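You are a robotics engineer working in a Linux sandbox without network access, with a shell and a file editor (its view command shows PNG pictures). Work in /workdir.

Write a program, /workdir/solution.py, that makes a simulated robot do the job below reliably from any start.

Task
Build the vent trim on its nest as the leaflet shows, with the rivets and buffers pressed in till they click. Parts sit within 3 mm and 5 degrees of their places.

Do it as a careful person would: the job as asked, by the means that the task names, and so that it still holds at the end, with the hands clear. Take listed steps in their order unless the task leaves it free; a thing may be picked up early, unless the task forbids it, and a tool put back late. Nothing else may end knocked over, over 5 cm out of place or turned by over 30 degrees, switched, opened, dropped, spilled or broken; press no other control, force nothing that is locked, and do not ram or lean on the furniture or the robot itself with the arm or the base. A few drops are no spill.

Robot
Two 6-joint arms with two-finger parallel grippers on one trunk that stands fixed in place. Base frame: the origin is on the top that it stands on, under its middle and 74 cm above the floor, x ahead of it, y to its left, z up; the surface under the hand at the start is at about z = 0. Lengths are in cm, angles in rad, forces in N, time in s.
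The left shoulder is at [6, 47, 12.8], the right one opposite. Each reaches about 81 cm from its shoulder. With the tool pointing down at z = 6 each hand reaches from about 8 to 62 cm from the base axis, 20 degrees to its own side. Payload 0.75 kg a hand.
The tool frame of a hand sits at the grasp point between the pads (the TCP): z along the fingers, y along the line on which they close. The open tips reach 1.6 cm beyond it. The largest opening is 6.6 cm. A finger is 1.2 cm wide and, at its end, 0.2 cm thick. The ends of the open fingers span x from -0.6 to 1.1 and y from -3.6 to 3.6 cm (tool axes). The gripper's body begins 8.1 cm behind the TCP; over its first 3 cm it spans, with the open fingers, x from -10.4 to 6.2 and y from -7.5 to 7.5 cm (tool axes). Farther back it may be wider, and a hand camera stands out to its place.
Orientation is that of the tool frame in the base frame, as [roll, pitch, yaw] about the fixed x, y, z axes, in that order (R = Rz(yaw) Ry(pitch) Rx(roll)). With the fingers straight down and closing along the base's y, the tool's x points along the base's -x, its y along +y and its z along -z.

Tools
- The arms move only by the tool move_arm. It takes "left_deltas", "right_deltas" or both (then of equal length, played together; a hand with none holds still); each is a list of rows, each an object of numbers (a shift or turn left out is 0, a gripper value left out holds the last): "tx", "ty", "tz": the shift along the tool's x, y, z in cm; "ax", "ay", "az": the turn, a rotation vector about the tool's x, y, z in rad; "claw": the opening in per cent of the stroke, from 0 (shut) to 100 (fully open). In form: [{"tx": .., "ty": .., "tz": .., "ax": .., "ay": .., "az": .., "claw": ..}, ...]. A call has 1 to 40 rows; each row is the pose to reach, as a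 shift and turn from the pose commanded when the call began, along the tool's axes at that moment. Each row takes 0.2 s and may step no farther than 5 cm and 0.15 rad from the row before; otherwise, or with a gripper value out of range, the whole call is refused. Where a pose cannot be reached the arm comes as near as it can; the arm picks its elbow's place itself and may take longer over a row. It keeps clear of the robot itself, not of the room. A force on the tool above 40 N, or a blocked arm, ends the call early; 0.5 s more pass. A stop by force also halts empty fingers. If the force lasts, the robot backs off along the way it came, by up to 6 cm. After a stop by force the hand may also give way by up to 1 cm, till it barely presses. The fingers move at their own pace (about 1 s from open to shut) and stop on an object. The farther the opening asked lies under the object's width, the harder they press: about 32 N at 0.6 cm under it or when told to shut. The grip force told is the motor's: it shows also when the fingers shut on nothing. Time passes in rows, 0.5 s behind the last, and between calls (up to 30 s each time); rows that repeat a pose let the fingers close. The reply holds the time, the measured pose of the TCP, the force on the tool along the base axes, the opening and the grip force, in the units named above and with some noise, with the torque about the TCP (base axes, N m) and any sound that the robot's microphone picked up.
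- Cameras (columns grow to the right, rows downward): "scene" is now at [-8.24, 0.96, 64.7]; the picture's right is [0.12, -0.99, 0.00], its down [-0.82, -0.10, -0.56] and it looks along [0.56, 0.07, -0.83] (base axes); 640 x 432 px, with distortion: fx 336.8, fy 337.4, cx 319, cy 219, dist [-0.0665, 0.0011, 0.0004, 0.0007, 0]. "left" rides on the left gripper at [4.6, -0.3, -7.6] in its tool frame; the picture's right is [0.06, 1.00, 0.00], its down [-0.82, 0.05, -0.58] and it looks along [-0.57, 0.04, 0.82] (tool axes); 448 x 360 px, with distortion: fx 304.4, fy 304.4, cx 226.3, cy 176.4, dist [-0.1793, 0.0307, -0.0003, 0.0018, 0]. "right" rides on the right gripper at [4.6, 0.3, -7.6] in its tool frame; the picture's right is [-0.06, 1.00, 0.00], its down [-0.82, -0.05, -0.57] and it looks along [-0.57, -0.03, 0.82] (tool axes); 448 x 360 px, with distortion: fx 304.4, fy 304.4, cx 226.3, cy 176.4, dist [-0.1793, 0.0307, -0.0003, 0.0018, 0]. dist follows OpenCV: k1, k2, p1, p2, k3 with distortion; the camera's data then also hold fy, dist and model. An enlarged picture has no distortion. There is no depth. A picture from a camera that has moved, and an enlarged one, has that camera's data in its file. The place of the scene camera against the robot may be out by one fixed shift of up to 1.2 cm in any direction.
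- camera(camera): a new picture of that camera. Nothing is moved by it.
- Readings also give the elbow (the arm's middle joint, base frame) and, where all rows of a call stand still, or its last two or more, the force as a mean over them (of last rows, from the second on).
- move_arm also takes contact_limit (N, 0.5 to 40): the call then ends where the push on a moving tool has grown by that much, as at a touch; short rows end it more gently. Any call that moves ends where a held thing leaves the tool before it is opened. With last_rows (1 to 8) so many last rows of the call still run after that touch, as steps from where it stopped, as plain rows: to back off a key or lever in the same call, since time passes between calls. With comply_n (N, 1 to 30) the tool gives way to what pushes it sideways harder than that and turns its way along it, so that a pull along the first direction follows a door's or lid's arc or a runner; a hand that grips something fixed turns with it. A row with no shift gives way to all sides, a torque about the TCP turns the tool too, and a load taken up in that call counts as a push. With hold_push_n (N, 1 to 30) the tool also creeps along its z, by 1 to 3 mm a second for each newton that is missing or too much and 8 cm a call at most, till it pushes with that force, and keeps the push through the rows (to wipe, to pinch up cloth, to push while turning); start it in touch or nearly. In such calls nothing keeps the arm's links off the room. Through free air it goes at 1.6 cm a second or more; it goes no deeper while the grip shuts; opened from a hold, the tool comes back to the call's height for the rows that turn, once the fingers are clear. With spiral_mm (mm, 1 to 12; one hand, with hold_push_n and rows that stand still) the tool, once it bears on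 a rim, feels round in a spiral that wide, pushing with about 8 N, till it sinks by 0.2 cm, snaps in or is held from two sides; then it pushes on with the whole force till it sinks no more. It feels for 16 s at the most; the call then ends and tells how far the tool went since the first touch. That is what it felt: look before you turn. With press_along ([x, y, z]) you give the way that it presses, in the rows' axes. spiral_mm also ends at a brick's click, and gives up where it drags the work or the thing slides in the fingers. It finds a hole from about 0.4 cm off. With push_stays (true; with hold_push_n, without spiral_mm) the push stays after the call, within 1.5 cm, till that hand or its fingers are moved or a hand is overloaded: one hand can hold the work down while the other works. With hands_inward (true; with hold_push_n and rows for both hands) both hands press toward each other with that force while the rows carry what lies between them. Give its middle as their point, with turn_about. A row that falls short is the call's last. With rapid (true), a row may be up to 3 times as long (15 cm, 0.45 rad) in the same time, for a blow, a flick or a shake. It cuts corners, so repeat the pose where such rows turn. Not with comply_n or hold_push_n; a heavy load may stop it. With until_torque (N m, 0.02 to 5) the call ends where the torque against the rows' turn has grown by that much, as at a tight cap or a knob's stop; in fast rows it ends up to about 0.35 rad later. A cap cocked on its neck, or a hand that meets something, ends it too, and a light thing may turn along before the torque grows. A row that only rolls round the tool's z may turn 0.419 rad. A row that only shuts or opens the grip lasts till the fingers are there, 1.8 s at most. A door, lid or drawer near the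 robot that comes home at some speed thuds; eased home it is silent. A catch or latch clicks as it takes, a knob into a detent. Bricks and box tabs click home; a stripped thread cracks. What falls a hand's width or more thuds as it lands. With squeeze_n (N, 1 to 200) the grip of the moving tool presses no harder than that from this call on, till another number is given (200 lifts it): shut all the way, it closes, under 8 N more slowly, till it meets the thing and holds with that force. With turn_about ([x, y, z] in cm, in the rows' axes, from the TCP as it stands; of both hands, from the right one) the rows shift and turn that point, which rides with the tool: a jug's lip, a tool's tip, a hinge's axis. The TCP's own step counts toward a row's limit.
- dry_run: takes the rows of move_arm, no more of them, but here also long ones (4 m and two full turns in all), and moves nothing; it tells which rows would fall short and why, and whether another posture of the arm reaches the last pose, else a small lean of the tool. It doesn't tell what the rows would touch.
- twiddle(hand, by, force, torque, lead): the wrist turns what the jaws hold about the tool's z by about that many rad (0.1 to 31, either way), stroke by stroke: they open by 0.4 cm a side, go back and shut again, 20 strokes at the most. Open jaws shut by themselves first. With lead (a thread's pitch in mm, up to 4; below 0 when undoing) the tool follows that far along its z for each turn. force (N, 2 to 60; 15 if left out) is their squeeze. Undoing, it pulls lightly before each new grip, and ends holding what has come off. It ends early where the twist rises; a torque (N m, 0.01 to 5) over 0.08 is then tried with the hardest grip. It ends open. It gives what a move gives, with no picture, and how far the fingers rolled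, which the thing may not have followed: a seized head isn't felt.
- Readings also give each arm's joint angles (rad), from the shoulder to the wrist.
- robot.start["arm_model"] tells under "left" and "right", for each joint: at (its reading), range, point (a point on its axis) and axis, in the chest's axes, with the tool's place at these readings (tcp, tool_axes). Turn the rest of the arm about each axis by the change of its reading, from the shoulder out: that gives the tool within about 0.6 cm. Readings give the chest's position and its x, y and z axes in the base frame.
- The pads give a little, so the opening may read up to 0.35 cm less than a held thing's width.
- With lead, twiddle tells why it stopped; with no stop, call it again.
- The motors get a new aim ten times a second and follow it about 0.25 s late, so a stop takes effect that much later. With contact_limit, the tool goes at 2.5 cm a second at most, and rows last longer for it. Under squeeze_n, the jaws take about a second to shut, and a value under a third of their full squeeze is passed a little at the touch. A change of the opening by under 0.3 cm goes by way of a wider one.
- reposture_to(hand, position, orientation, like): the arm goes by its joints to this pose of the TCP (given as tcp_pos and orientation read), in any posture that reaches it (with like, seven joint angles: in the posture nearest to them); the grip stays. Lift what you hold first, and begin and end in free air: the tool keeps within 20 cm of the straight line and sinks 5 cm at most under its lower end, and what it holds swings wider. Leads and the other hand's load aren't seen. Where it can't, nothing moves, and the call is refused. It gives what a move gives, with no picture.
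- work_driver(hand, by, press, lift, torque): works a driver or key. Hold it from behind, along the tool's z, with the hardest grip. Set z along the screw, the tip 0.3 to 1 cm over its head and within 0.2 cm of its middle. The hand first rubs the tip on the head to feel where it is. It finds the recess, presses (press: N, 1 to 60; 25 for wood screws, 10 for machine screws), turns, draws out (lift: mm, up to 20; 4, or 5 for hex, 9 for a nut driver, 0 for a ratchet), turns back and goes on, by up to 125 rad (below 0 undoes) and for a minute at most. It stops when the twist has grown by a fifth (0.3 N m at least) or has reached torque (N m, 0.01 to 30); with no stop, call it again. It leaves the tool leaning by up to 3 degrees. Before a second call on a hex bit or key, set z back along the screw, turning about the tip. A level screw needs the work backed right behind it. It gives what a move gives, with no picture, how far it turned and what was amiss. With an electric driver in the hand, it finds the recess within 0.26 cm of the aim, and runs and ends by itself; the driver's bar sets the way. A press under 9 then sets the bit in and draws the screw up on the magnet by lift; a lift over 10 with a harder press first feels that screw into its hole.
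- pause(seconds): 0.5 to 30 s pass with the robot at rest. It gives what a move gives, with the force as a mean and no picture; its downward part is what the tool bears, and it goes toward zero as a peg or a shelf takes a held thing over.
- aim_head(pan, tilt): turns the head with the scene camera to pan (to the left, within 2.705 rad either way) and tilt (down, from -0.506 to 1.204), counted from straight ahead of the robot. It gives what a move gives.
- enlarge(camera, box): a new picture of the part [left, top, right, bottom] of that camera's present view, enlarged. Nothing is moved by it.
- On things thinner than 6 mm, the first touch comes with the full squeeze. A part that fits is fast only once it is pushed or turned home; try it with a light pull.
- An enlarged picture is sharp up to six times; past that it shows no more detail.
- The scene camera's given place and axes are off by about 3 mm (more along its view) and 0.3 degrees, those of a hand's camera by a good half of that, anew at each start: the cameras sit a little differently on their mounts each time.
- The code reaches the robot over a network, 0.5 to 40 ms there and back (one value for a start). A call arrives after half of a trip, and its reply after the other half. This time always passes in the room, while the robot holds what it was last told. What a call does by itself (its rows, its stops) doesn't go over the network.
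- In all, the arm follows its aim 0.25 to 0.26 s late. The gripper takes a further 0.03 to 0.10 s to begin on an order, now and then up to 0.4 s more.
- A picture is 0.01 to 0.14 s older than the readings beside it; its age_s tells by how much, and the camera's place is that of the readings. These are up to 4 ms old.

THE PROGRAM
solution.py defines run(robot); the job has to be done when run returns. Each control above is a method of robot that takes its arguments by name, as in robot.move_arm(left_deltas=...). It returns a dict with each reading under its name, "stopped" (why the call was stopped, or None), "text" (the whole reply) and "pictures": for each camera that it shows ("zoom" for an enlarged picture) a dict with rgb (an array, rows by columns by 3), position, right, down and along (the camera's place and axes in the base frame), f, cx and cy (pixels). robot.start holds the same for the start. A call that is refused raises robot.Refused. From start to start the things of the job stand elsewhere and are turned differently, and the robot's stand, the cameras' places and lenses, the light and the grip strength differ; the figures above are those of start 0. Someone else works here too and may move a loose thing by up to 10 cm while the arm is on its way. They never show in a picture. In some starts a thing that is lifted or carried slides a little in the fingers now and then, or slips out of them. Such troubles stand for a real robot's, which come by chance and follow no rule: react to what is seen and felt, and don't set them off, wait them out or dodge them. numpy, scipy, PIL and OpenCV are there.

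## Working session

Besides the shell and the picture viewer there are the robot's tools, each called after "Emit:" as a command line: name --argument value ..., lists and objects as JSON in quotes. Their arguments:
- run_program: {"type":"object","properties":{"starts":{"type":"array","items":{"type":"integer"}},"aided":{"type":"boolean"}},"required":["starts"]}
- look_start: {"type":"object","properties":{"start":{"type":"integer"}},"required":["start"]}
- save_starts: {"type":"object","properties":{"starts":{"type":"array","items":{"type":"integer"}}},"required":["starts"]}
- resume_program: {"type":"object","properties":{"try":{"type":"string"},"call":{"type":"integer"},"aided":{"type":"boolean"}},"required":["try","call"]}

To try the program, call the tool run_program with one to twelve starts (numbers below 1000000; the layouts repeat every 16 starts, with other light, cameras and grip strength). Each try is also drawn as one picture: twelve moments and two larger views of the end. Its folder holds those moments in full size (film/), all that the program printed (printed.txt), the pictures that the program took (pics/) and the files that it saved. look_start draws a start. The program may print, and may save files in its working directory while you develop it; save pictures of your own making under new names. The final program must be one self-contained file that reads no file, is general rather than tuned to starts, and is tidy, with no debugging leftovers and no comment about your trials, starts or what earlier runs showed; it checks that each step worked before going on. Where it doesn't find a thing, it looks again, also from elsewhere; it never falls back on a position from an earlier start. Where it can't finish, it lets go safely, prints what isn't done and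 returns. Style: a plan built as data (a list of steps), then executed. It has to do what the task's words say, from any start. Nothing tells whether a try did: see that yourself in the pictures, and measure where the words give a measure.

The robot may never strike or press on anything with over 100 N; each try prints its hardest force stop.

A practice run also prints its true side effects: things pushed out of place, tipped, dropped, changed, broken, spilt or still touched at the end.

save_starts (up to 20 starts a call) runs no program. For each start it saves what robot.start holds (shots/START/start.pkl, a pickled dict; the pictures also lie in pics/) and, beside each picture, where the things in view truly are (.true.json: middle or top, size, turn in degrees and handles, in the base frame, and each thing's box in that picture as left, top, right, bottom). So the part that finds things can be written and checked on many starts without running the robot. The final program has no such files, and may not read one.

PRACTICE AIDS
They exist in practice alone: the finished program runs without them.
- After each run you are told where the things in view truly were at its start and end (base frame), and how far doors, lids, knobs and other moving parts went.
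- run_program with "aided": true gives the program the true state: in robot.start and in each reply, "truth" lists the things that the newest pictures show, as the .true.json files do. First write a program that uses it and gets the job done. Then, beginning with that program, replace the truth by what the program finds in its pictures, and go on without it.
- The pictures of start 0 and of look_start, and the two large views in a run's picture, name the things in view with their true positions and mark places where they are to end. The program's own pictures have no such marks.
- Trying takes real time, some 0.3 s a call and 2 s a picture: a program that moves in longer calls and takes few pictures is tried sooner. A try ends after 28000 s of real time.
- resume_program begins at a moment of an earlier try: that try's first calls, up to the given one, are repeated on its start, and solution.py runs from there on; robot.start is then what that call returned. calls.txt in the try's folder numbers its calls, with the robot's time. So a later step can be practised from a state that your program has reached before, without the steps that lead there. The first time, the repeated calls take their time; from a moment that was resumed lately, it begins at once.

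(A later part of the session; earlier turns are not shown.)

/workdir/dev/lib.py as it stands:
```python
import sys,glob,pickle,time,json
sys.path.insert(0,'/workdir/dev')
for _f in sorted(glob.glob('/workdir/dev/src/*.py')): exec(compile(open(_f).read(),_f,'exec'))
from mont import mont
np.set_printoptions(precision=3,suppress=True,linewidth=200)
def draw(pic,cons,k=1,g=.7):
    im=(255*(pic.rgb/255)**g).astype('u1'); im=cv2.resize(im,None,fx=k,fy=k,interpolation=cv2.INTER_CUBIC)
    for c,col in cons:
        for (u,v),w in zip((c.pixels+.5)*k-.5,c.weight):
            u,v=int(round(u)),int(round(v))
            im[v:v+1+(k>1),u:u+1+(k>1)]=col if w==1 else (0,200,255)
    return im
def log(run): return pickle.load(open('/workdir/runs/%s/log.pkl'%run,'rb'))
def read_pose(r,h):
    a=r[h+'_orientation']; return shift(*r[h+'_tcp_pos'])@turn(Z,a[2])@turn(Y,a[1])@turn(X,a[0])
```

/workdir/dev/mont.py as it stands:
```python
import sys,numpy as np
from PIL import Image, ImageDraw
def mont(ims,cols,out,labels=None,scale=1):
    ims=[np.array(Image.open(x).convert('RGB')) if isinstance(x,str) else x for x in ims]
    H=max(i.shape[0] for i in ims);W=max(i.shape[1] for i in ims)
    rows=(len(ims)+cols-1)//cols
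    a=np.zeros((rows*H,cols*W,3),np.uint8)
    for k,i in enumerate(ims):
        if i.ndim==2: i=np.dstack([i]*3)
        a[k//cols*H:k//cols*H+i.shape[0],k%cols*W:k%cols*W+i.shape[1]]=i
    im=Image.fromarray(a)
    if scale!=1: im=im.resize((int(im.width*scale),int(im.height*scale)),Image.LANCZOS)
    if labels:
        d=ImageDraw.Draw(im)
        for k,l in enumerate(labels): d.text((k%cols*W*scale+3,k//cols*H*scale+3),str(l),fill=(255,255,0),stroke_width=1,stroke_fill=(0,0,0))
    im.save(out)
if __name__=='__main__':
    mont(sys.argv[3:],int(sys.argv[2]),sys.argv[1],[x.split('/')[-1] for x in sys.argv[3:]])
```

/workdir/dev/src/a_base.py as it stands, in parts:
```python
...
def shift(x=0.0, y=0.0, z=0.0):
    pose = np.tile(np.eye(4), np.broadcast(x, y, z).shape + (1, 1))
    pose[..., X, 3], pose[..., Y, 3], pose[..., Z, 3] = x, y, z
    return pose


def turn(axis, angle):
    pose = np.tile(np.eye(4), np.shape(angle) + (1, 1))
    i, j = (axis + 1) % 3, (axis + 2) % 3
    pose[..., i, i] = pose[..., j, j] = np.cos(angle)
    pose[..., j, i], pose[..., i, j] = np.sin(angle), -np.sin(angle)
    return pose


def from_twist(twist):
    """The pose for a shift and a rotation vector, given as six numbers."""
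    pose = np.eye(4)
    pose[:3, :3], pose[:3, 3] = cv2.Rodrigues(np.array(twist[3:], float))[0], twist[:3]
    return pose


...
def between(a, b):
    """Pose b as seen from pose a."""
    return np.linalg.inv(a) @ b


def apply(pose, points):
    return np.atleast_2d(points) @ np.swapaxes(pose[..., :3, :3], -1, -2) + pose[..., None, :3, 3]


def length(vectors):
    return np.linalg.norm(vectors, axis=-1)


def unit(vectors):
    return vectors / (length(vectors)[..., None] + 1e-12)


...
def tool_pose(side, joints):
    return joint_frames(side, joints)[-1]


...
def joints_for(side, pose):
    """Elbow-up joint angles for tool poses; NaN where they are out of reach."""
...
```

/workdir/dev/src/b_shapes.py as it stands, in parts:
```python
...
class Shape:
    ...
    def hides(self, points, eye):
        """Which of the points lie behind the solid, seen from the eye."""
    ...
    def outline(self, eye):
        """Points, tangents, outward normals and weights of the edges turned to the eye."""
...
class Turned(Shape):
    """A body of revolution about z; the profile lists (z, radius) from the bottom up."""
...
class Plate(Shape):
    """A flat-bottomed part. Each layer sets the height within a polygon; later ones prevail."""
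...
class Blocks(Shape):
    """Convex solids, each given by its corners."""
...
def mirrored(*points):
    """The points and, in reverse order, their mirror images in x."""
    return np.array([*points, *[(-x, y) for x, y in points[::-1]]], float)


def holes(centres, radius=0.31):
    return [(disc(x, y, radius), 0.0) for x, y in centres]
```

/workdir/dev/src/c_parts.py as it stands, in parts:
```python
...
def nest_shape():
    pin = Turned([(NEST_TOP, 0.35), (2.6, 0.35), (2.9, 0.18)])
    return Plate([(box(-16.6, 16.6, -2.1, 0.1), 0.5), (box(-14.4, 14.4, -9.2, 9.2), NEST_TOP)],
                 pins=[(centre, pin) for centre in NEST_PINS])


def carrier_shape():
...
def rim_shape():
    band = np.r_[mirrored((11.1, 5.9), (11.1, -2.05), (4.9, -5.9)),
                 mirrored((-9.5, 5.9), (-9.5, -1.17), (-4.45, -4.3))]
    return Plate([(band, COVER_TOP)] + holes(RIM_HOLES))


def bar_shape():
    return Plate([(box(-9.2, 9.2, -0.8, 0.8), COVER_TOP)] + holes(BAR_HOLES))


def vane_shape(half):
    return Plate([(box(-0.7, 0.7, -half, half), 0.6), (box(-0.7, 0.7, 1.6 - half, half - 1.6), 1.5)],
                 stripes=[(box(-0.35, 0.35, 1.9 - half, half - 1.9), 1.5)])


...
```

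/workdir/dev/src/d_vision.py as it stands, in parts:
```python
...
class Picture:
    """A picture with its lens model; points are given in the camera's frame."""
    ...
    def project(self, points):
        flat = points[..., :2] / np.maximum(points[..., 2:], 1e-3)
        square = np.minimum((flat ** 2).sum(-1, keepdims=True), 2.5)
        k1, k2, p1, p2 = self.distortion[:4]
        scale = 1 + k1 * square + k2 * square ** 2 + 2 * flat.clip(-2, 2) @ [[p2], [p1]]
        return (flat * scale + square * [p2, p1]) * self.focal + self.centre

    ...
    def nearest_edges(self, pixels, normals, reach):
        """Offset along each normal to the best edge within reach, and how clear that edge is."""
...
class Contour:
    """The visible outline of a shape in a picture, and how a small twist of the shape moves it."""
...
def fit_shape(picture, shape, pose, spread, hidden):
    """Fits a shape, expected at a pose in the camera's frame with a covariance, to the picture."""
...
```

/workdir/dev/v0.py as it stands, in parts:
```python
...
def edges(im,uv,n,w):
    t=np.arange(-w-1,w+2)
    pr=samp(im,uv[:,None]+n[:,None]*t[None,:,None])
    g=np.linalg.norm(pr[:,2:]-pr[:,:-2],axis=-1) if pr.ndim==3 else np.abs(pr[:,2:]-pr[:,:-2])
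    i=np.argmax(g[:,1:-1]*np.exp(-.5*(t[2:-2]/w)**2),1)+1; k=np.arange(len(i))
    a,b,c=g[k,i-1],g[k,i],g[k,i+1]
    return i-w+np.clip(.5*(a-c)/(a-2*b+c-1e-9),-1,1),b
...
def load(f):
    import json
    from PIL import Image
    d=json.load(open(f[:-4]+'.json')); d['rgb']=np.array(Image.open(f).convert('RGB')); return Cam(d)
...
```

View /tmp/a.png

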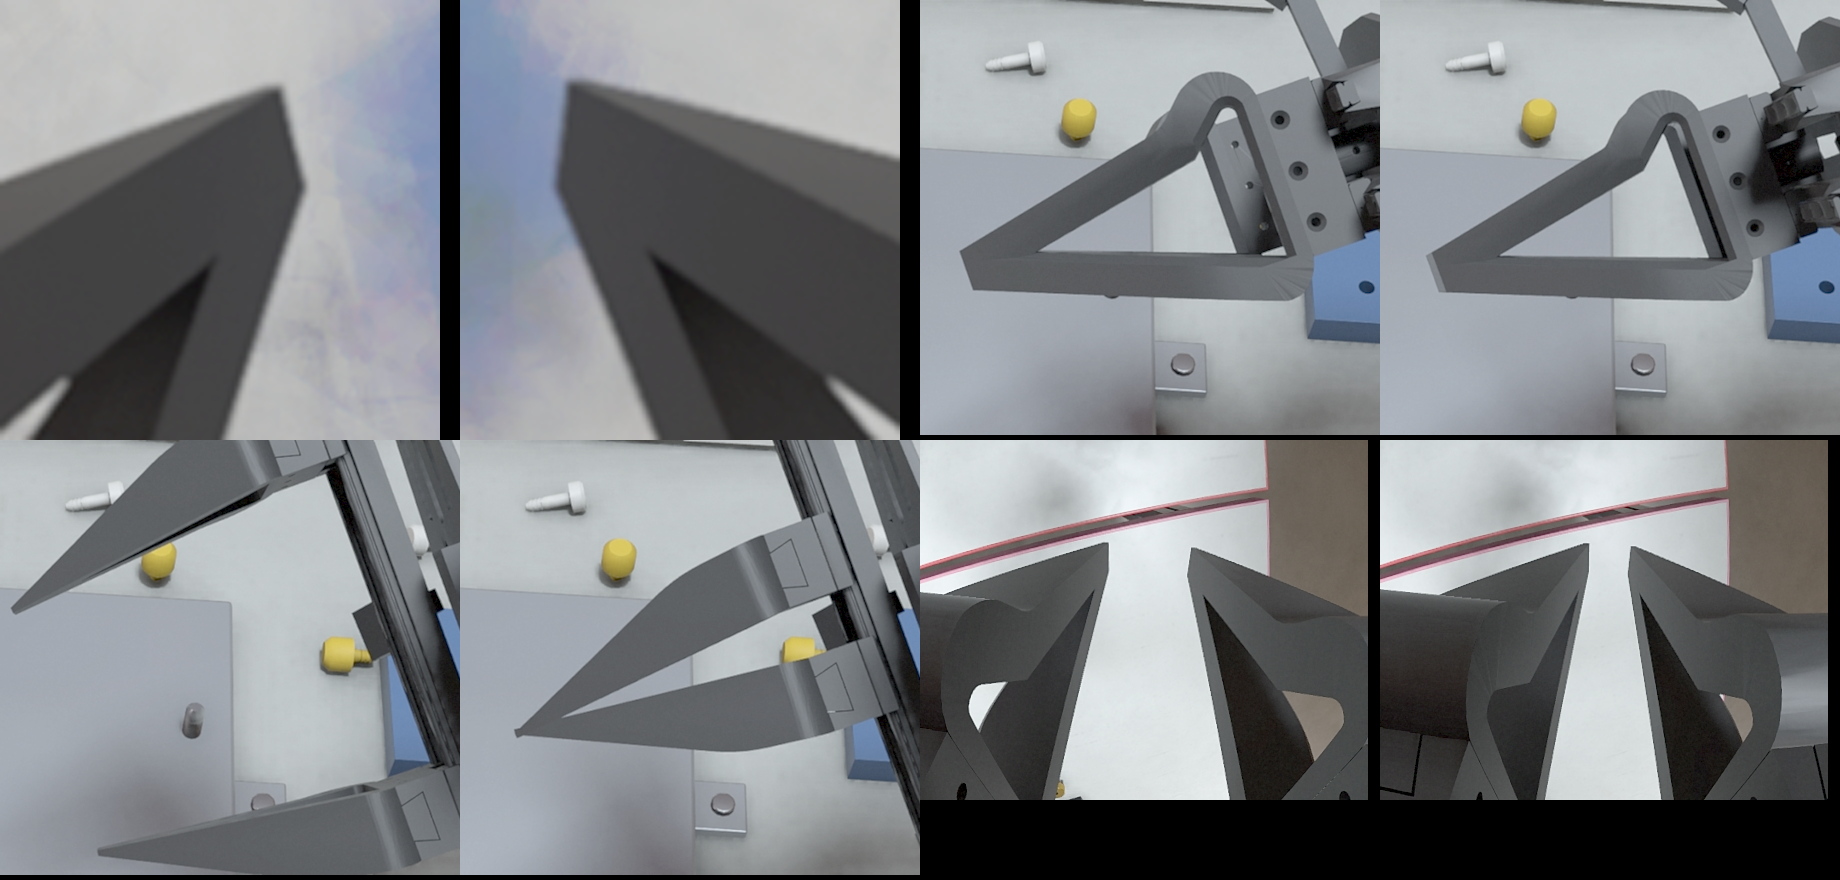

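```bash
cd /workdir/dev; cat > shapefit.py <<'E'
from lib import *
none=lambda p:np.zeros(len(p),bool)
def shapefit(make,par,obs,iters=4,sig=.3,fixed=()):
    """obs: dicts pic,pose,S,(hidden),(arg); make(par,arg)->shape"""
    names=[k for k in par if k not in fixed]; p0=np.array([par[k] for k in names],float); p=p0.copy(); n=len(p)
    def shapes(p): return {a:make({**par,**dict(zip(names,p))},a) for a in {o.get('arg') for o in obs}}
    for it in range(iters):
        S0=shapes(p); Sd=[shapes(p+.01*np.eye(n)[i]) for i in range(n)]
        A=np.eye(n)/sig**2; g=(p0-p)/sig**2; sup=[]; rms=[]
        for o in obs:
            pic=o['pic']; hid=o.get('hidden',none); sh=S0[o.get('arg')]
            f=fit_shape(pic,sh,o['pose'],o['S'],hid); T=o['pose']@from_twist(f.twist); o['T']=T; o['fit']=f
            c=Contour(pic,sh,T,hid); o['c']=c; sup.append(f.support)
            if f.support<.3: continue
            off,cl=pic.nearest_edges(c.pixels,c.normals,(6 if it<2 else 3)*c.noise)
            w=c.weight*cl*np.exp(-(off/((5 if it<2 else 2.4)*c.noise))**2)/c.noise**2*25/c.weight.sum()
            D=np.zeros((len(off),n)); eye=np.linalg.inv(T)[:3,3]
            for i in range(n):
                pt,tg,_,_=Sd[i][o.get('arg')].outline(eye); uv=pic.project(apply(T,pt)); nn=unit((pic.project(apply(T,pt+1e-3*tg))-uv)[:,::-1]*[1,-1])
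                d,j=cKDTree(np.c_[uv,nn*20]).query(np.c_[c.pixels,c.normals*20]); D[:,i]=((uv[j]-c.pixels)*unit(c.normals+nn[j])).sum(1)/.01
            lim=2.5*pic.focal[0]/(length(eye)*.6); w=w*(np.abs(D).max(1)<lim)
            Jf=np.c_[D,c.slope]; H=Jf.T@(w[:,None]*Jf); b=Jf.T@(w*off); Pi=np.linalg.inv(o['S']); H[n:,n:]+=Pi; b[n:]-=Pi@f.twist
            K=H[:n,n:]@np.linalg.inv(H[n:,n:]); A+=H[:n,:n]-K@H[n:,:n]; g+=b[:n]-K@b[n:]; rms.append(np.sqrt(np.average(off**2,weights=w+1e-12)))
        if it<iters-1: p=p+np.linalg.solve(A,g)
        print('support %.3f min %.2f rms %.2f'%(np.mean(sup),min(sup),np.mean(rms)))
    print(', '.join('%s=%.3f(%.0f)'%(k,v,1e3*s) for k,v,s in zip(names,p,np.sqrt(np.diag(np.linalg.inv(A))))))
    return {**par,**dict(zip(names,p))}
def show(obs,cols=4,out='/tmp/a.png',scale=1,g=.55):
    mont([draw(o['pic'],[(o['c'],(0,255,0))],g=g) for o in obs],cols,out,['%.2f'%o['fit'].support for o in obs],scale)
E
cat > t3.py <<'E'
from shapefit import *
D=pickle.load(open('/tmp/fing.pkl','rb'))
def make(p,w):
    c=[(x,w/2+y,p['z']) for x in (p['x0'],p['x1']) for y in (p['yi'],p['yo'])]+[(x,w/2+y,-3.2) for x in (p['xa'],p['xb']) for y in (p['Yi'],p['Yo'])]
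    s=Blocks(np.array(c),np.array(c)*[1,-1,1]); s.edges=s.edges[s.edges[:,0,2]>-2.8]; return s
par=dict(z=1.6,x0=-.15,x1=.85,yi=-.13,yo=.05,xa=-1.7,xb=1.8,Yi=.4,Yo=2.1)
obs=[]
for run,(med,p90,M,d) in D.items():
    obs.append(dict(pic=Picture({**d,'rgb':med}),pose=np.linalg.inv(M),S=np.diag([.02,.02,.03,.001,.001,.003])**2,arg=6.6))
L=log('008_start2')
OFF=np.array([19.3,-2.6,-6.7,-58,-38.5,-29.8])/1e3; BASE=np.array([-1.02,.19,-.18])
for e in L:
    if e['tag']=='grip' and e['r']['pictures']['zoom']['f']>1500:
        pic=Picture(e['r']['pictures']['zoom']); T=shift(*BASE)@tool_pose('right',joints_for('right',read_pose(e['state'],'right'))+OFF)
        obs.append(dict(pic=pic,pose=between(shift(.47,-.07,.2)@pic.read_pose,T),S=np.diag([.2,.2,.2,.005,.005,.005])**2,arg=e['state']['right_width']))
for run in ('006_start0','006_start9'):
  for e in log(run):
    if e['tag']=='fingers' and 'pictures' in e['r']:
        (h,d),=e['r']['pictures'].items(); pic=Picture(d); w=e['state'][h+'_width']
        if w>1: obs.append(dict(pic=pic,pose=between(pic.read_pose,read_pose(e['state'],h)),S=np.diag([.2,.2,.2,.004,.004,.004])**2,arg=w,h=h))
p=shapefit(make,par,obs,5)
for o in obs: print(o.get('h'),o['arg'],o['fit'].twist,'%.2f'%o['fit'].support)
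show(obs[2:10]+obs[14:16],4)
E
python3 t3.py
```

```text
support 0.746 min 0.58 rms 1.08
support 0.911 min 0.70 rms 0.57
support 0.923 min 0.67 rms 0.32
support 0.926 min 0.64 rms 0.30
support 0.927 min 0.64 rms 0.30
z=1.554(20), x0=-0.203(14), x1=0.796(12), yi=-0.011(6), yo=0.144(13), xa=-1.971(19), xb=1.720(11), Yi=0.481(7), Yo=2.275(18)
None 6.6 [ 0.01   0.01  -0.02  -0.    -0.    -0.002] 0.97
None 6.6 [-0.012  0.016 -0.002 -0.    -0.    -0.001] 0.98
None 6.6 [-0.024  0.042 -0.009 -0.     0.    -0.001] 0.98
None 6.6 [ 0.001  0.035  0.044 -0.    -0.    -0.001] 0.96
None 6.59 [ 0.515 -0.083  0.082  0.    -0.006 -0.014] 0.87
None 0.0 [ 0.409 -0.103  0.078 -0.001 -0.004 -0.001] 0.91
None 6.55 [ 0.069 -0.352  0.04  -0.001 -0.001  0.006] 0.93
None 0.0 [ 0.009 -0.383 -0.218 -0.004  0.    -0.009] 0.64
left 6.61 [ 0.197  0.195 -0.229  0.001 -0.002  0.003] 0.79
right 6.61 [-0.007  0.081  0.105 -0.001  0.001 -0.   ] 0.98
left 4.61 [ 0.232  0.195 -0.232  0.001 -0.001 -0.001] 0.98
right 4.61 [-0.028  0.094  0.1   -0.     0.001 -0.001] 0.98
left 2.59 [ 0.247  0.189 -0.268  0.    -0.001  0.   ] 0.98
right 2.59 [-0.009  0.1    0.065 -0.     0.001 -0.   ] 0.97
left 1.3 [ 0.186  0.196 -0.155 -0.    -0.    -0.   ] 0.98
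right 1.3 [-0.018  0.067  0.078 -0.     0.001  0.001] 0.93
left 6.61 [ 0.235  0.172 -0.262  0.001 -0.001 -0.001] 0.91
right 6.61 [-0.037  0.102  0.099 -0.001  0.001 -0.002] 0.98
left 6.61 [ 0.127 -0.061 -0.116  0.001  0.002 -0.   ] 0.93
right 6.61 [ 0.07   0.083  0.078 -0.001  0.    -0.002] 0.96
left 4.61 [ 0.111 -0.075 -0.073 -0.     0.001  0.001] 0.97
right 4.61 [ 0.071  0.082  0.069 -0.     0.001 -0.001] 0.90
left 2.61 [ 0.093 -0.092 -0.079  0.     0.001 -0.   ] 0.96
right 2.61 [ 0.08   0.077  0.066 -0.     0.001 -0.001] 0.84
left 1.3 [ 0.152 -0.094 -0.081  0.     0.001 -0.   ] 0.95
right 1.3 [ 0.105  0.078  0.002 -0.001  0.001 -0.   ] 0.83
left 6.61 [ 0.139 -0.076 -0.06   0.     0.001  0.   ] 0.93
right 6.61 [ 0.063  0.082  0.078 -0.001  0.001 -0.001] 0.96
```

View /tmp/a.png

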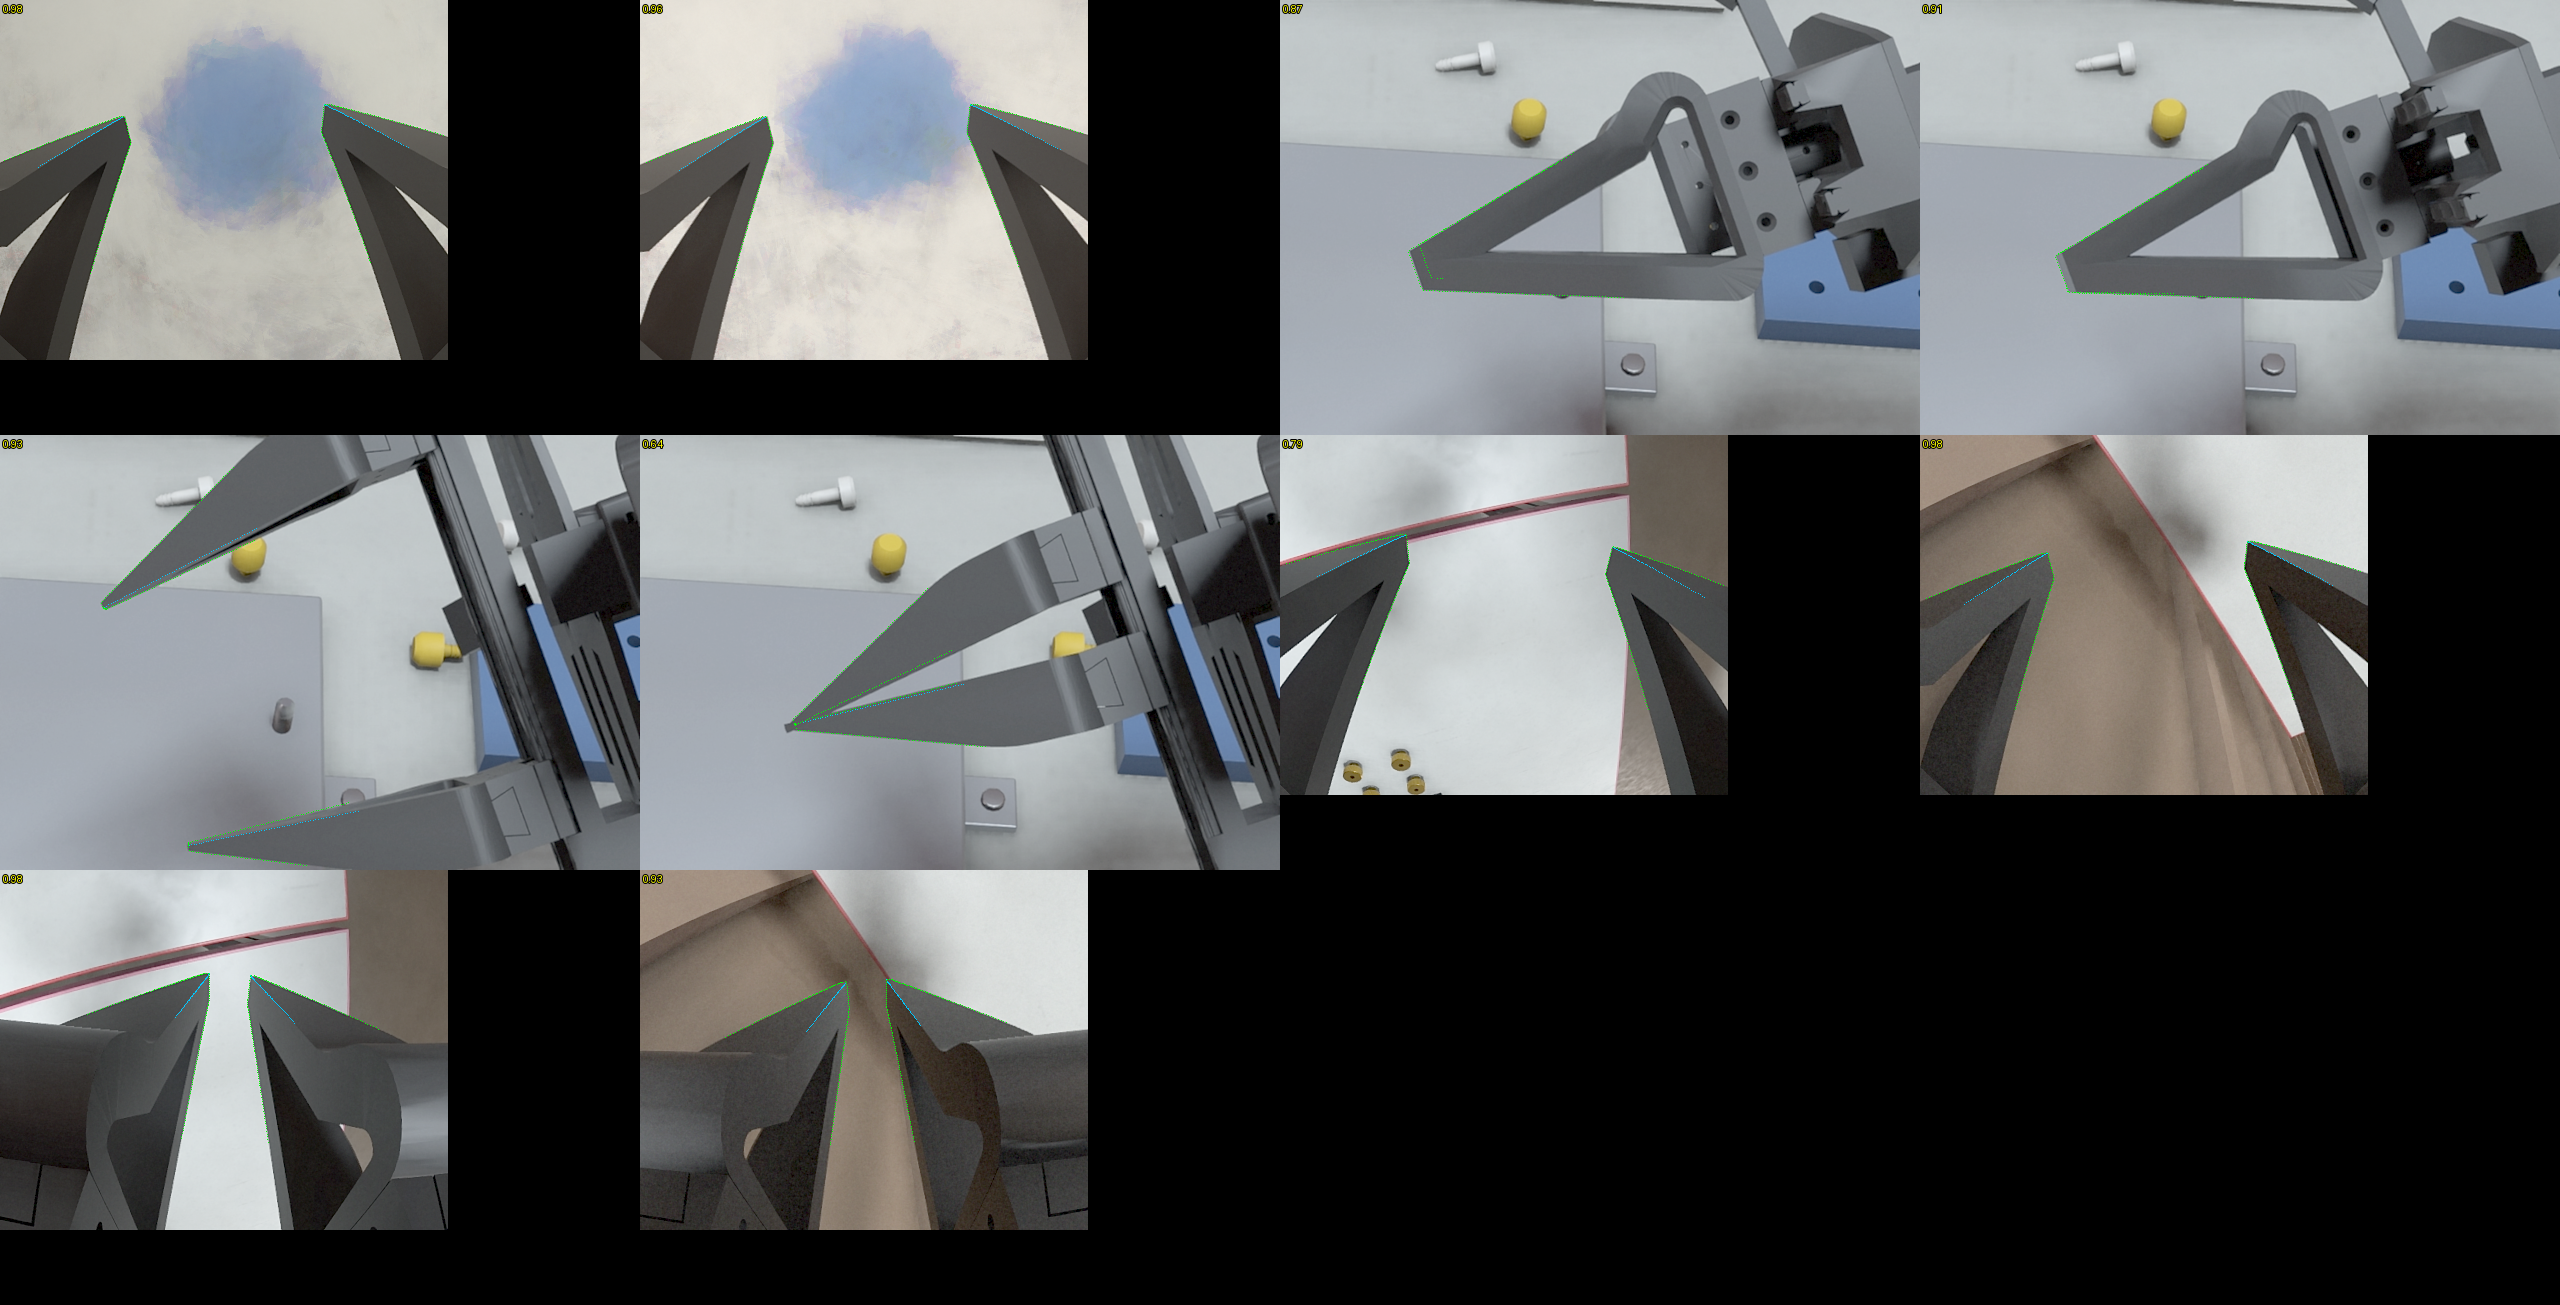

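```bash
cd /workdir/dev; cat >> src/c_parts.py <<'E'


def finger_shape(width, whole=True):
    """Both fingers in the tool's frame; without their roots unless whole."""
    def section(z, xs, ys):
        return [(x, width / 2 + y, z) for x, y in product(xs, ys)]

    middle = section(-3.2, (-1.97, 1.72), (0.48, 2.275))
    blocks = [section(1.555, (-0.2, 0.8), (-0.01, 0.145)) + middle]
    if whole:
        blocks.append(middle + section(-4.7, (-2.6, 2.6), (0.62, 2.7)) + section(-6.3, (-2.8, 2.7), (0.75, 2.7)))
    return Blocks(*[np.array(block) * [1, side, 1] for block in blocks for side in (-1, 1)])
E
cat > t4.py <<'E'
from shapefit import *
def gather(name,runs=('003_start2','006_start0','006_start9','007_start2','008_start2'),shape=None,rad=10,minseen=8):
    obs=[]
    for run in runs:
        try: L=log(run)
        except Exception as ex: continue
        st=int(run.split('start')[1]); TR=json.load(open('/workdir/shots/%d/pics/000_scene.true.json'%(st%16)))['things']
        if name=='nest':
            t=[x for x in TR if x['name']=='rivet holder'][0]
            P=[shift(*t['centre'][:2])@turn(Z,np.radians(t['yaw']))@shift(-30,-5,0)]
        else: P=[shift(*t['centre'][:2])@turn(Z,np.radians(t['yaw'])) for t in TR if t['name']==name]
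        for e in L:
            if 'pictures' not in e['r'] or 'state' not in e or e['tag'] in('fingers','grip','room'): continue
            (k,d),=e['r']['pictures'].items(); c=e.get('cam',k)
            if k=='scene': continue
            pic=Picture(d); hid=none; C=pic.read_pose; sg=[.5,.5,.5,.008,.008,.02]
            if c!='scene':
                T=read_pose(e['state'],c); M=between(T,C); F=finger_shape(e['state'][c+'_width']-.3)
                def hid(p,M=M,F=F): return F.hides(apply(M,p),M[:3,3])|F.hides(apply(M,p)-[.3,0,0],M[:3,3]-[.3,0,0])
                if st==2: C=shift(-1.02,.19,-.18)@tool_pose(c,joints_for(c,T)+np.array([19.3,-2.6,-6.7,-58,-38.5,-29.8])/1e3)@M; sg=[.3,.3,.2,.008,.008,.015]
                else: sg=[.7,.7,.5,.04,.04,.04]
            for W in P:
                T=between(C,W); S=np.diag(sg)**2
                if Contour(pic,shape,T,hid).seen<minseen or pic.focal[0]/length(T[:3,3])<11: continue
                f=fit_shape(pic,shape,T,S,hid)
                if f.support>.3 and f.seen>minseen: obs.append(dict(pic=pic,pose=T@from_twist(f.twist*(.0 if st==2 or c=='scene' else 1)),S=S,hidden=hid,run=run,tag=e['tag']))
    print(name,len(obs)); return obs
if __name__=='__main__':
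    def make(p,a):
        H=p['H']; pin = Turned([(H, p['pr']), (p['ph'], p['pr']), (1.8, p['pt'])])
        layers = [(mirrored((p['ox'], p['oy']), (p['ox'], p['oy2']), (p['ox3'], -7.6)), H),(box(-14.0, 14.0, p['e0'],p['e1']), H)]
        layers += [(box(x - p['tw'], x + p['tw'], 4.5, p['ty']), H) for x in (-p['tx'], p['tx'])]
        layers += [(box(x - p['pw'], x + p['pw'], near, p['pf']), p['floor']) for x, near in mirrored((p['p1'], p['n1']), (p['p2'], p['n2']))]
        layers += [(mirrored((p['ix'], p['iy']), (p['ix'], p['iy2']), (p['ix3'], p['iy3'])), 0.0)]
        layers += holes(mirrored((p['h1x'], p['h1y']), (p['h2x'], p['h2y']), (p['h3x'], p['h3y']),(p['tx'],p['thy'])),p['hr']) 
        layers += holes(mirrored((p['nx'], p['ny'])), p['nr'])
        return Plate(layers, fillet=p['fil'],pins=[(centre, pin) for centre in mirrored((p['ax'], p['ay']), (p['bx'], p['by']))])
    par=dict(H=1.2,pr=.25,ph=1.6,pt=.13,ox=11.4,oy=5,oy2=-3.6,ox3=5,e0=.8,e1=3,tw=1.1,ty=7.6,tx=6,pw=.75,pf=4.15,floor=.6,p1=2,n1=-6.55,p2=6,n2=-5.55,ix=9.2,iy=2.8,iy2=-2.35,ix3=4.4,iy3=-5.4,h1x=10.3,h1y=3.3,h2x=4,h2y=3.9,h3x=4,h3y=-6.3,thy=6.5,hr=.31,nx=12.7,ny=1.9,nr=.4,fil=0.,ax=8,ay=3.9,bx=10.3,by=-1.1)
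    obs=gather('trim carrier',shape=carrier_shape())
    shapefit(make,par,obs,5,sig=.15); obs.sort(key=lambda o:-o['pic'].focal[0]/length(o['T'][:3,3])); show(obs[:9],3)
E
time python3 t4.py
```

```text
trim carrier 66
support 0.722 min 0.52 rms 0.87
support 0.832 min 0.64 rms 0.63
support 0.857 min 0.65 rms 0.38
support 0.860 min 0.66 rms 0.37
support 0.862 min 0.67 rms 0.37
H=1.141(8), pr=0.266(4), ph=1.529(31), pt=0.150(11), ox=11.499(6), oy=5.005(9), oy2=-3.696(10), ox3=5.014(15), e0=0.624(10), e1=2.996(10), tw=1.189(4), ty=7.602(11), tx=6.013(5), pw=0.764(4), pf=4.069(10), floor=0.436(13), p1=2.006(4), n1=-6.653(11), p2=6.011(6), n2=-5.656(11), ix=9.226(7), iy=2.728(8), iy2=-2.397(10), ix3=4.377(15), iy3=-5.306(6), h1x=10.322(11), h1y=3.207(12), h2x=4.011(7), h2y=3.817(11), h3x=4.008(10), h3y=-6.396(11), thy=6.415(12), hr=0.319(3), nx=12.719(11), ny=1.813(13), nr=0.434(7), fil=0.016(9), ax=8.014(8), ay=3.816(10), bx=10.313(10), by=-1.195(10)
real	2m24.262s
user	3m15.928s
sys	0m3.890s
```

View /tmp/a.png

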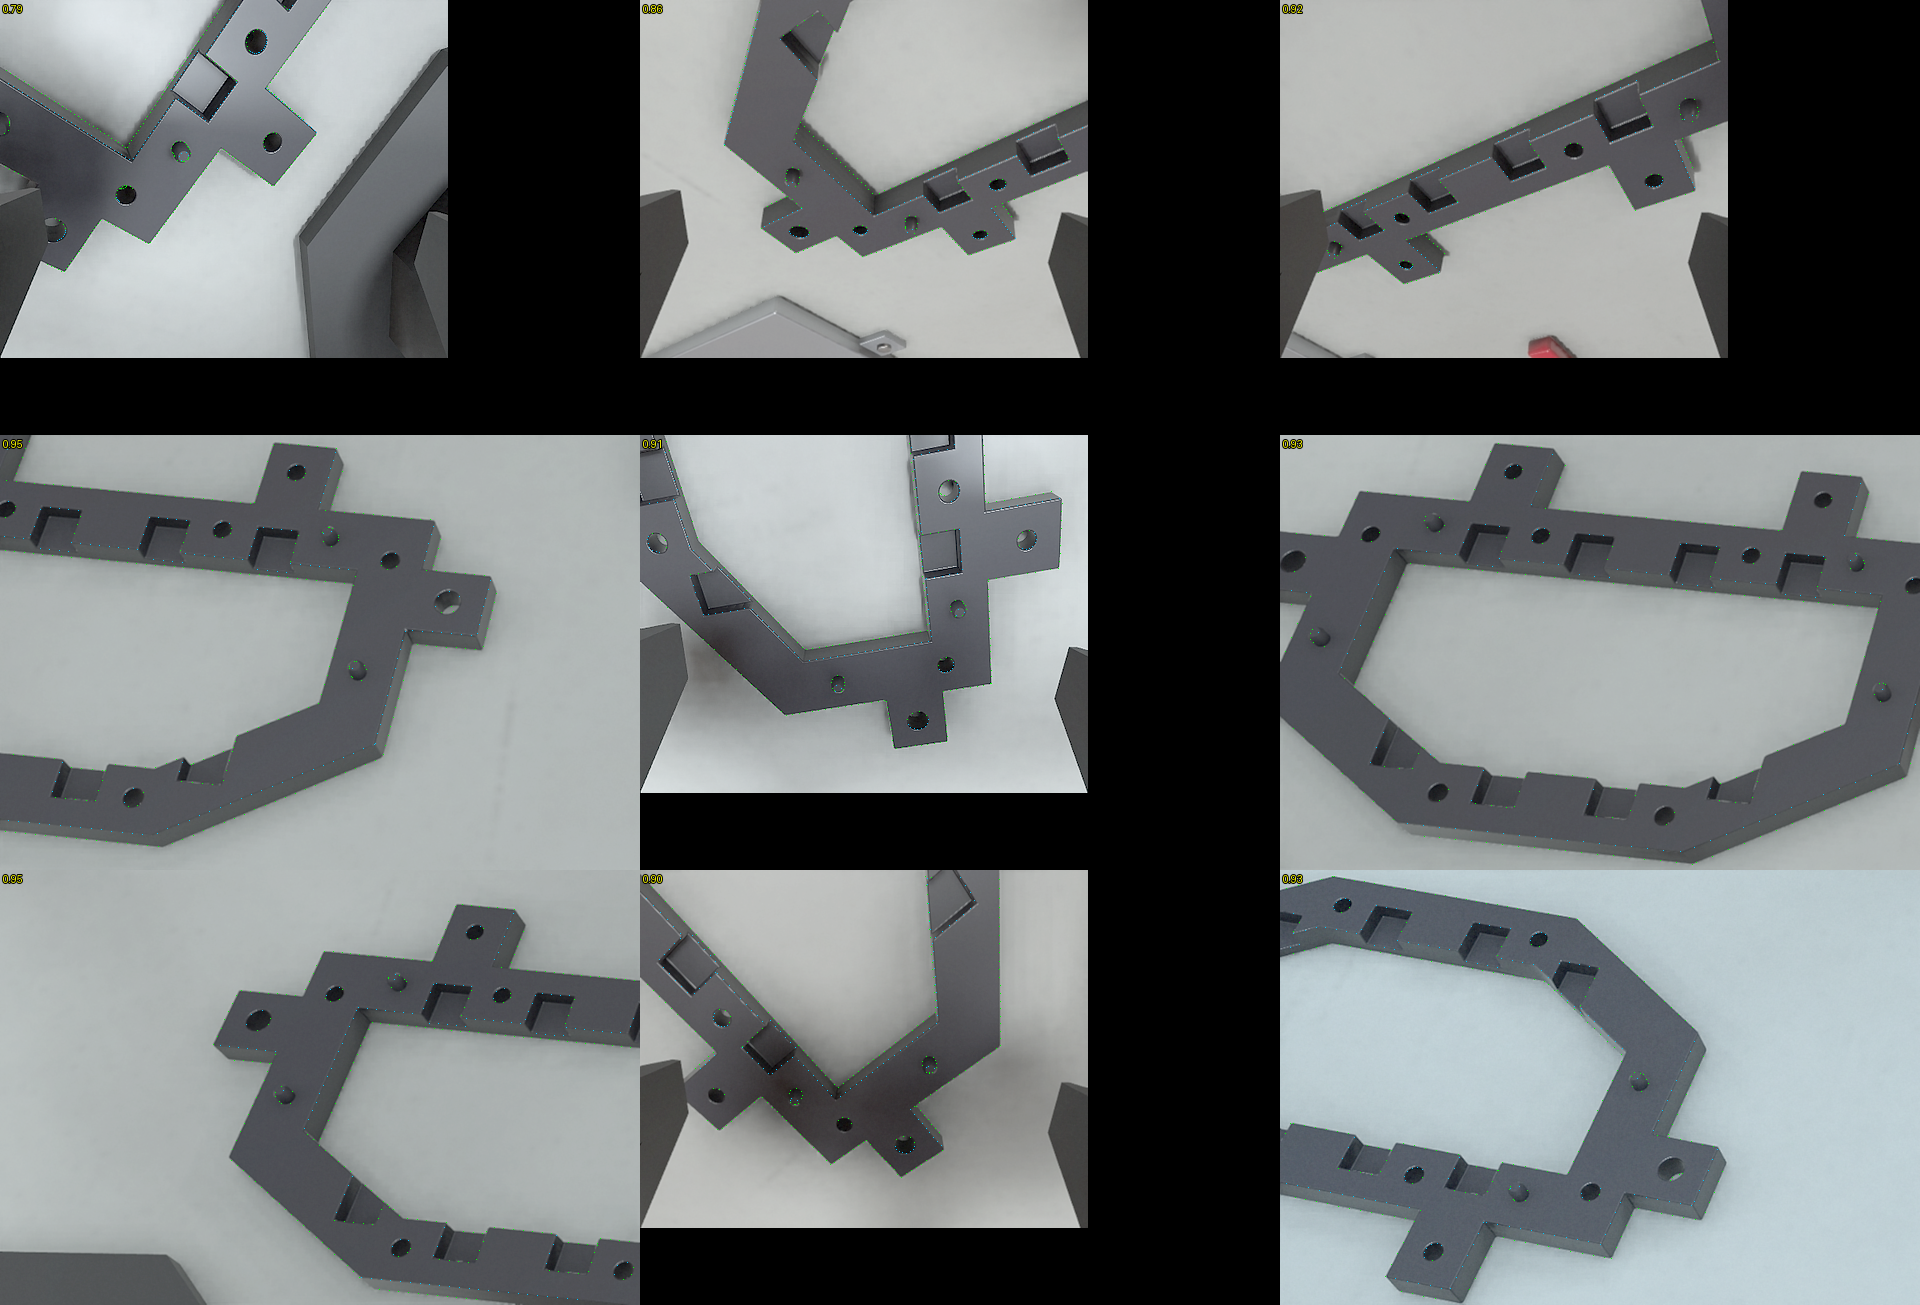

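```bash
cd /workdir/dev; cat > t5.py <<'E'
from t4 import *
import os
best=[]
def keep(obs,n): obs.sort(key=lambda o:-o['pic'].focal[0]/length(o['T'][:3,3])); best.extend(obs[:n])
if sys.argv[1]=='a':
    def make(p,a):
        band = np.r_[mirrored((p['ox'], 5.9), (p['ox'], p['oy2']), (p['ox3'], p['oy3'])),mirrored((-p['ix'], 5.9), (-p['ix'], p['iy2']), (-p['ix3'], p['iy3']))]
        return Plate([(band, p['H'])] + holes(mirrored((10.3,p['h1']),(p['hx'],p['h2'])),p['r']),p['fil'])
    obs=gather('red rim',shape=rim_shape()); shapefit(make,dict(ox=11.1,oy2=-2.05,ox3=4.9,oy3=-5.9,ix=9.5,iy2=-1.17,ix3=4.45,iy3=-4.3,H=1.1,h1=4.65,hx=4,h2=-4.95,r=.31,fil=.1),obs,5,.15); keep(obs,2)
    def make(p,a): return Plate([(box(-9.2, 9.2, -p['w'], p['w']), p['H'])] + holes(mirrored((p['hx'],p['hy'])),p['r']),p['fil'])
    obs=gather('closing bar',shape=bar_shape()); shapefit(make,dict(w=.8,H=1.1,hx=4,hy=0,r=.31,fil=.1),obs,5,.15); keep(obs,1)
    def make(p,a):
        return Plate([(box(-p['w'],p['w'], -a, a), p['b']), (box(-p['w'], p['w'], p['e'] - a, a - p['e']), p['H'])],p['fil'],stripes=[(box(-p['s'], p['s'], p['se'] - a, a - p['se']), p['sh'])])
    obs=[dict(o,arg=a) for n,a in (('long vane',5.3),('short vane',4.8)) for o in gather(n,shape=vane_shape(a))]
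    shapefit(make,dict(w=.7,b=.6,e=1.6,H=1.5,fil=.05,s=.35,se=1.9,sh=1.5),obs,5,.15); keep(obs,3)
else:
    def make(p,a):
        pin = Turned([(p['H'], p['r']), (p['h1'], p['r']), (p['h2'], p['r2'])])
        return Plate([(box(-p['ex'], p['ex'], p['e0'], p['e1']), p['eh']), (box(-p['x'], p['x'], -p['y'], p['y']), p['H'])],p['fil'],pins=[(centre, pin) for centre in mirrored((12.7,p['py']))])
    obs=gather('nest',shape=nest_shape(),minseen=4); shapefit(make,dict(H=1,r=.35,h1=2.6,h2=2.9,r2=.18,ex=16.6,e0=-2.1,e1=.1,eh=.5,x=14.4,y=9.2,fil=.1,py=2.27),obs,6,.2); keep(obs,6)
show(best,3,'/tmp/%s.png'%sys.argv[1])
E
export OMP_NUM_THREADS=1 OPENBLAS_NUM_THREADS=1; python3 t5.py a >/tmp/a.txt 2>&1 & python3 t5.py b; wait; cat /tmp/a.txt; python3 mont.py /tmp/c.png 1 /tmp/a.png /tmp/b.png
```

```text
nest 29
support 0.802 min 0.63 rms 0.90
support 0.834 min 0.67 rms 0.79
support 0.859 min 0.71 rms 0.44
support 0.871 min 0.67 rms 0.42
support 0.881 min 0.71 rms 0.40
support 0.887 min 0.74 rms 0.39
H=1.124(12), r=0.399(4), h1=2.615(30), h2=2.920(25), r2=0.217(13), ex=16.746(11), e0=-1.989(15), e1=0.321(16), eh=0.521(20), x=14.467(7), y=9.234(17), fil=0.012(19), py=2.248(15)
red rim 6
support 0.710 min 0.65 rms 0.82
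support 0.808 min 0.75 rms 0.64
support 0.847 min 0.80 rms 0.39
support 0.852 min 0.81 rms 0.37
support 0.854 min 0.81 rms 0.37
ox=11.055(29), oy2=-2.084(46), ox3=4.857(40), oy3=-5.844(46), ix=9.549(28), iy2=-1.230(41), ix3=4.455(34), iy3=-4.288(42), H=0.940(35), h1=4.546(43), hx=4.024(25), h2=-5.080(45), r=0.262(15), fil=-0.000(52)
closing bar 13
support 0.878 min 0.78 rms 0.59
support 0.907 min 0.81 rms 0.50
support 0.907 min 0.81 rms 0.33
support 0.907 min 0.81 rms 0.32
support 0.907 min 0.81 rms 0.32
w=0.755(6), H=1.129(25), hx=4.048(17), hy=-0.027(15), r=0.299(12), fil=-0.039(31)
long vane 23
short vane 37
support 0.689 min 0.53 rms 1.00
support 0.839 min 0.56 rms 0.69
support 0.851 min 0.54 rms 0.40
support 0.856 min 0.61 rms 0.38
support 0.855 min 0.55 rms 0.37
w=0.674(2), b=0.500(11), e=1.645(7), H=1.213(10), fil=-0.076(12), s=0.308(2), se=1.893(7), sh=1.421(7)
```

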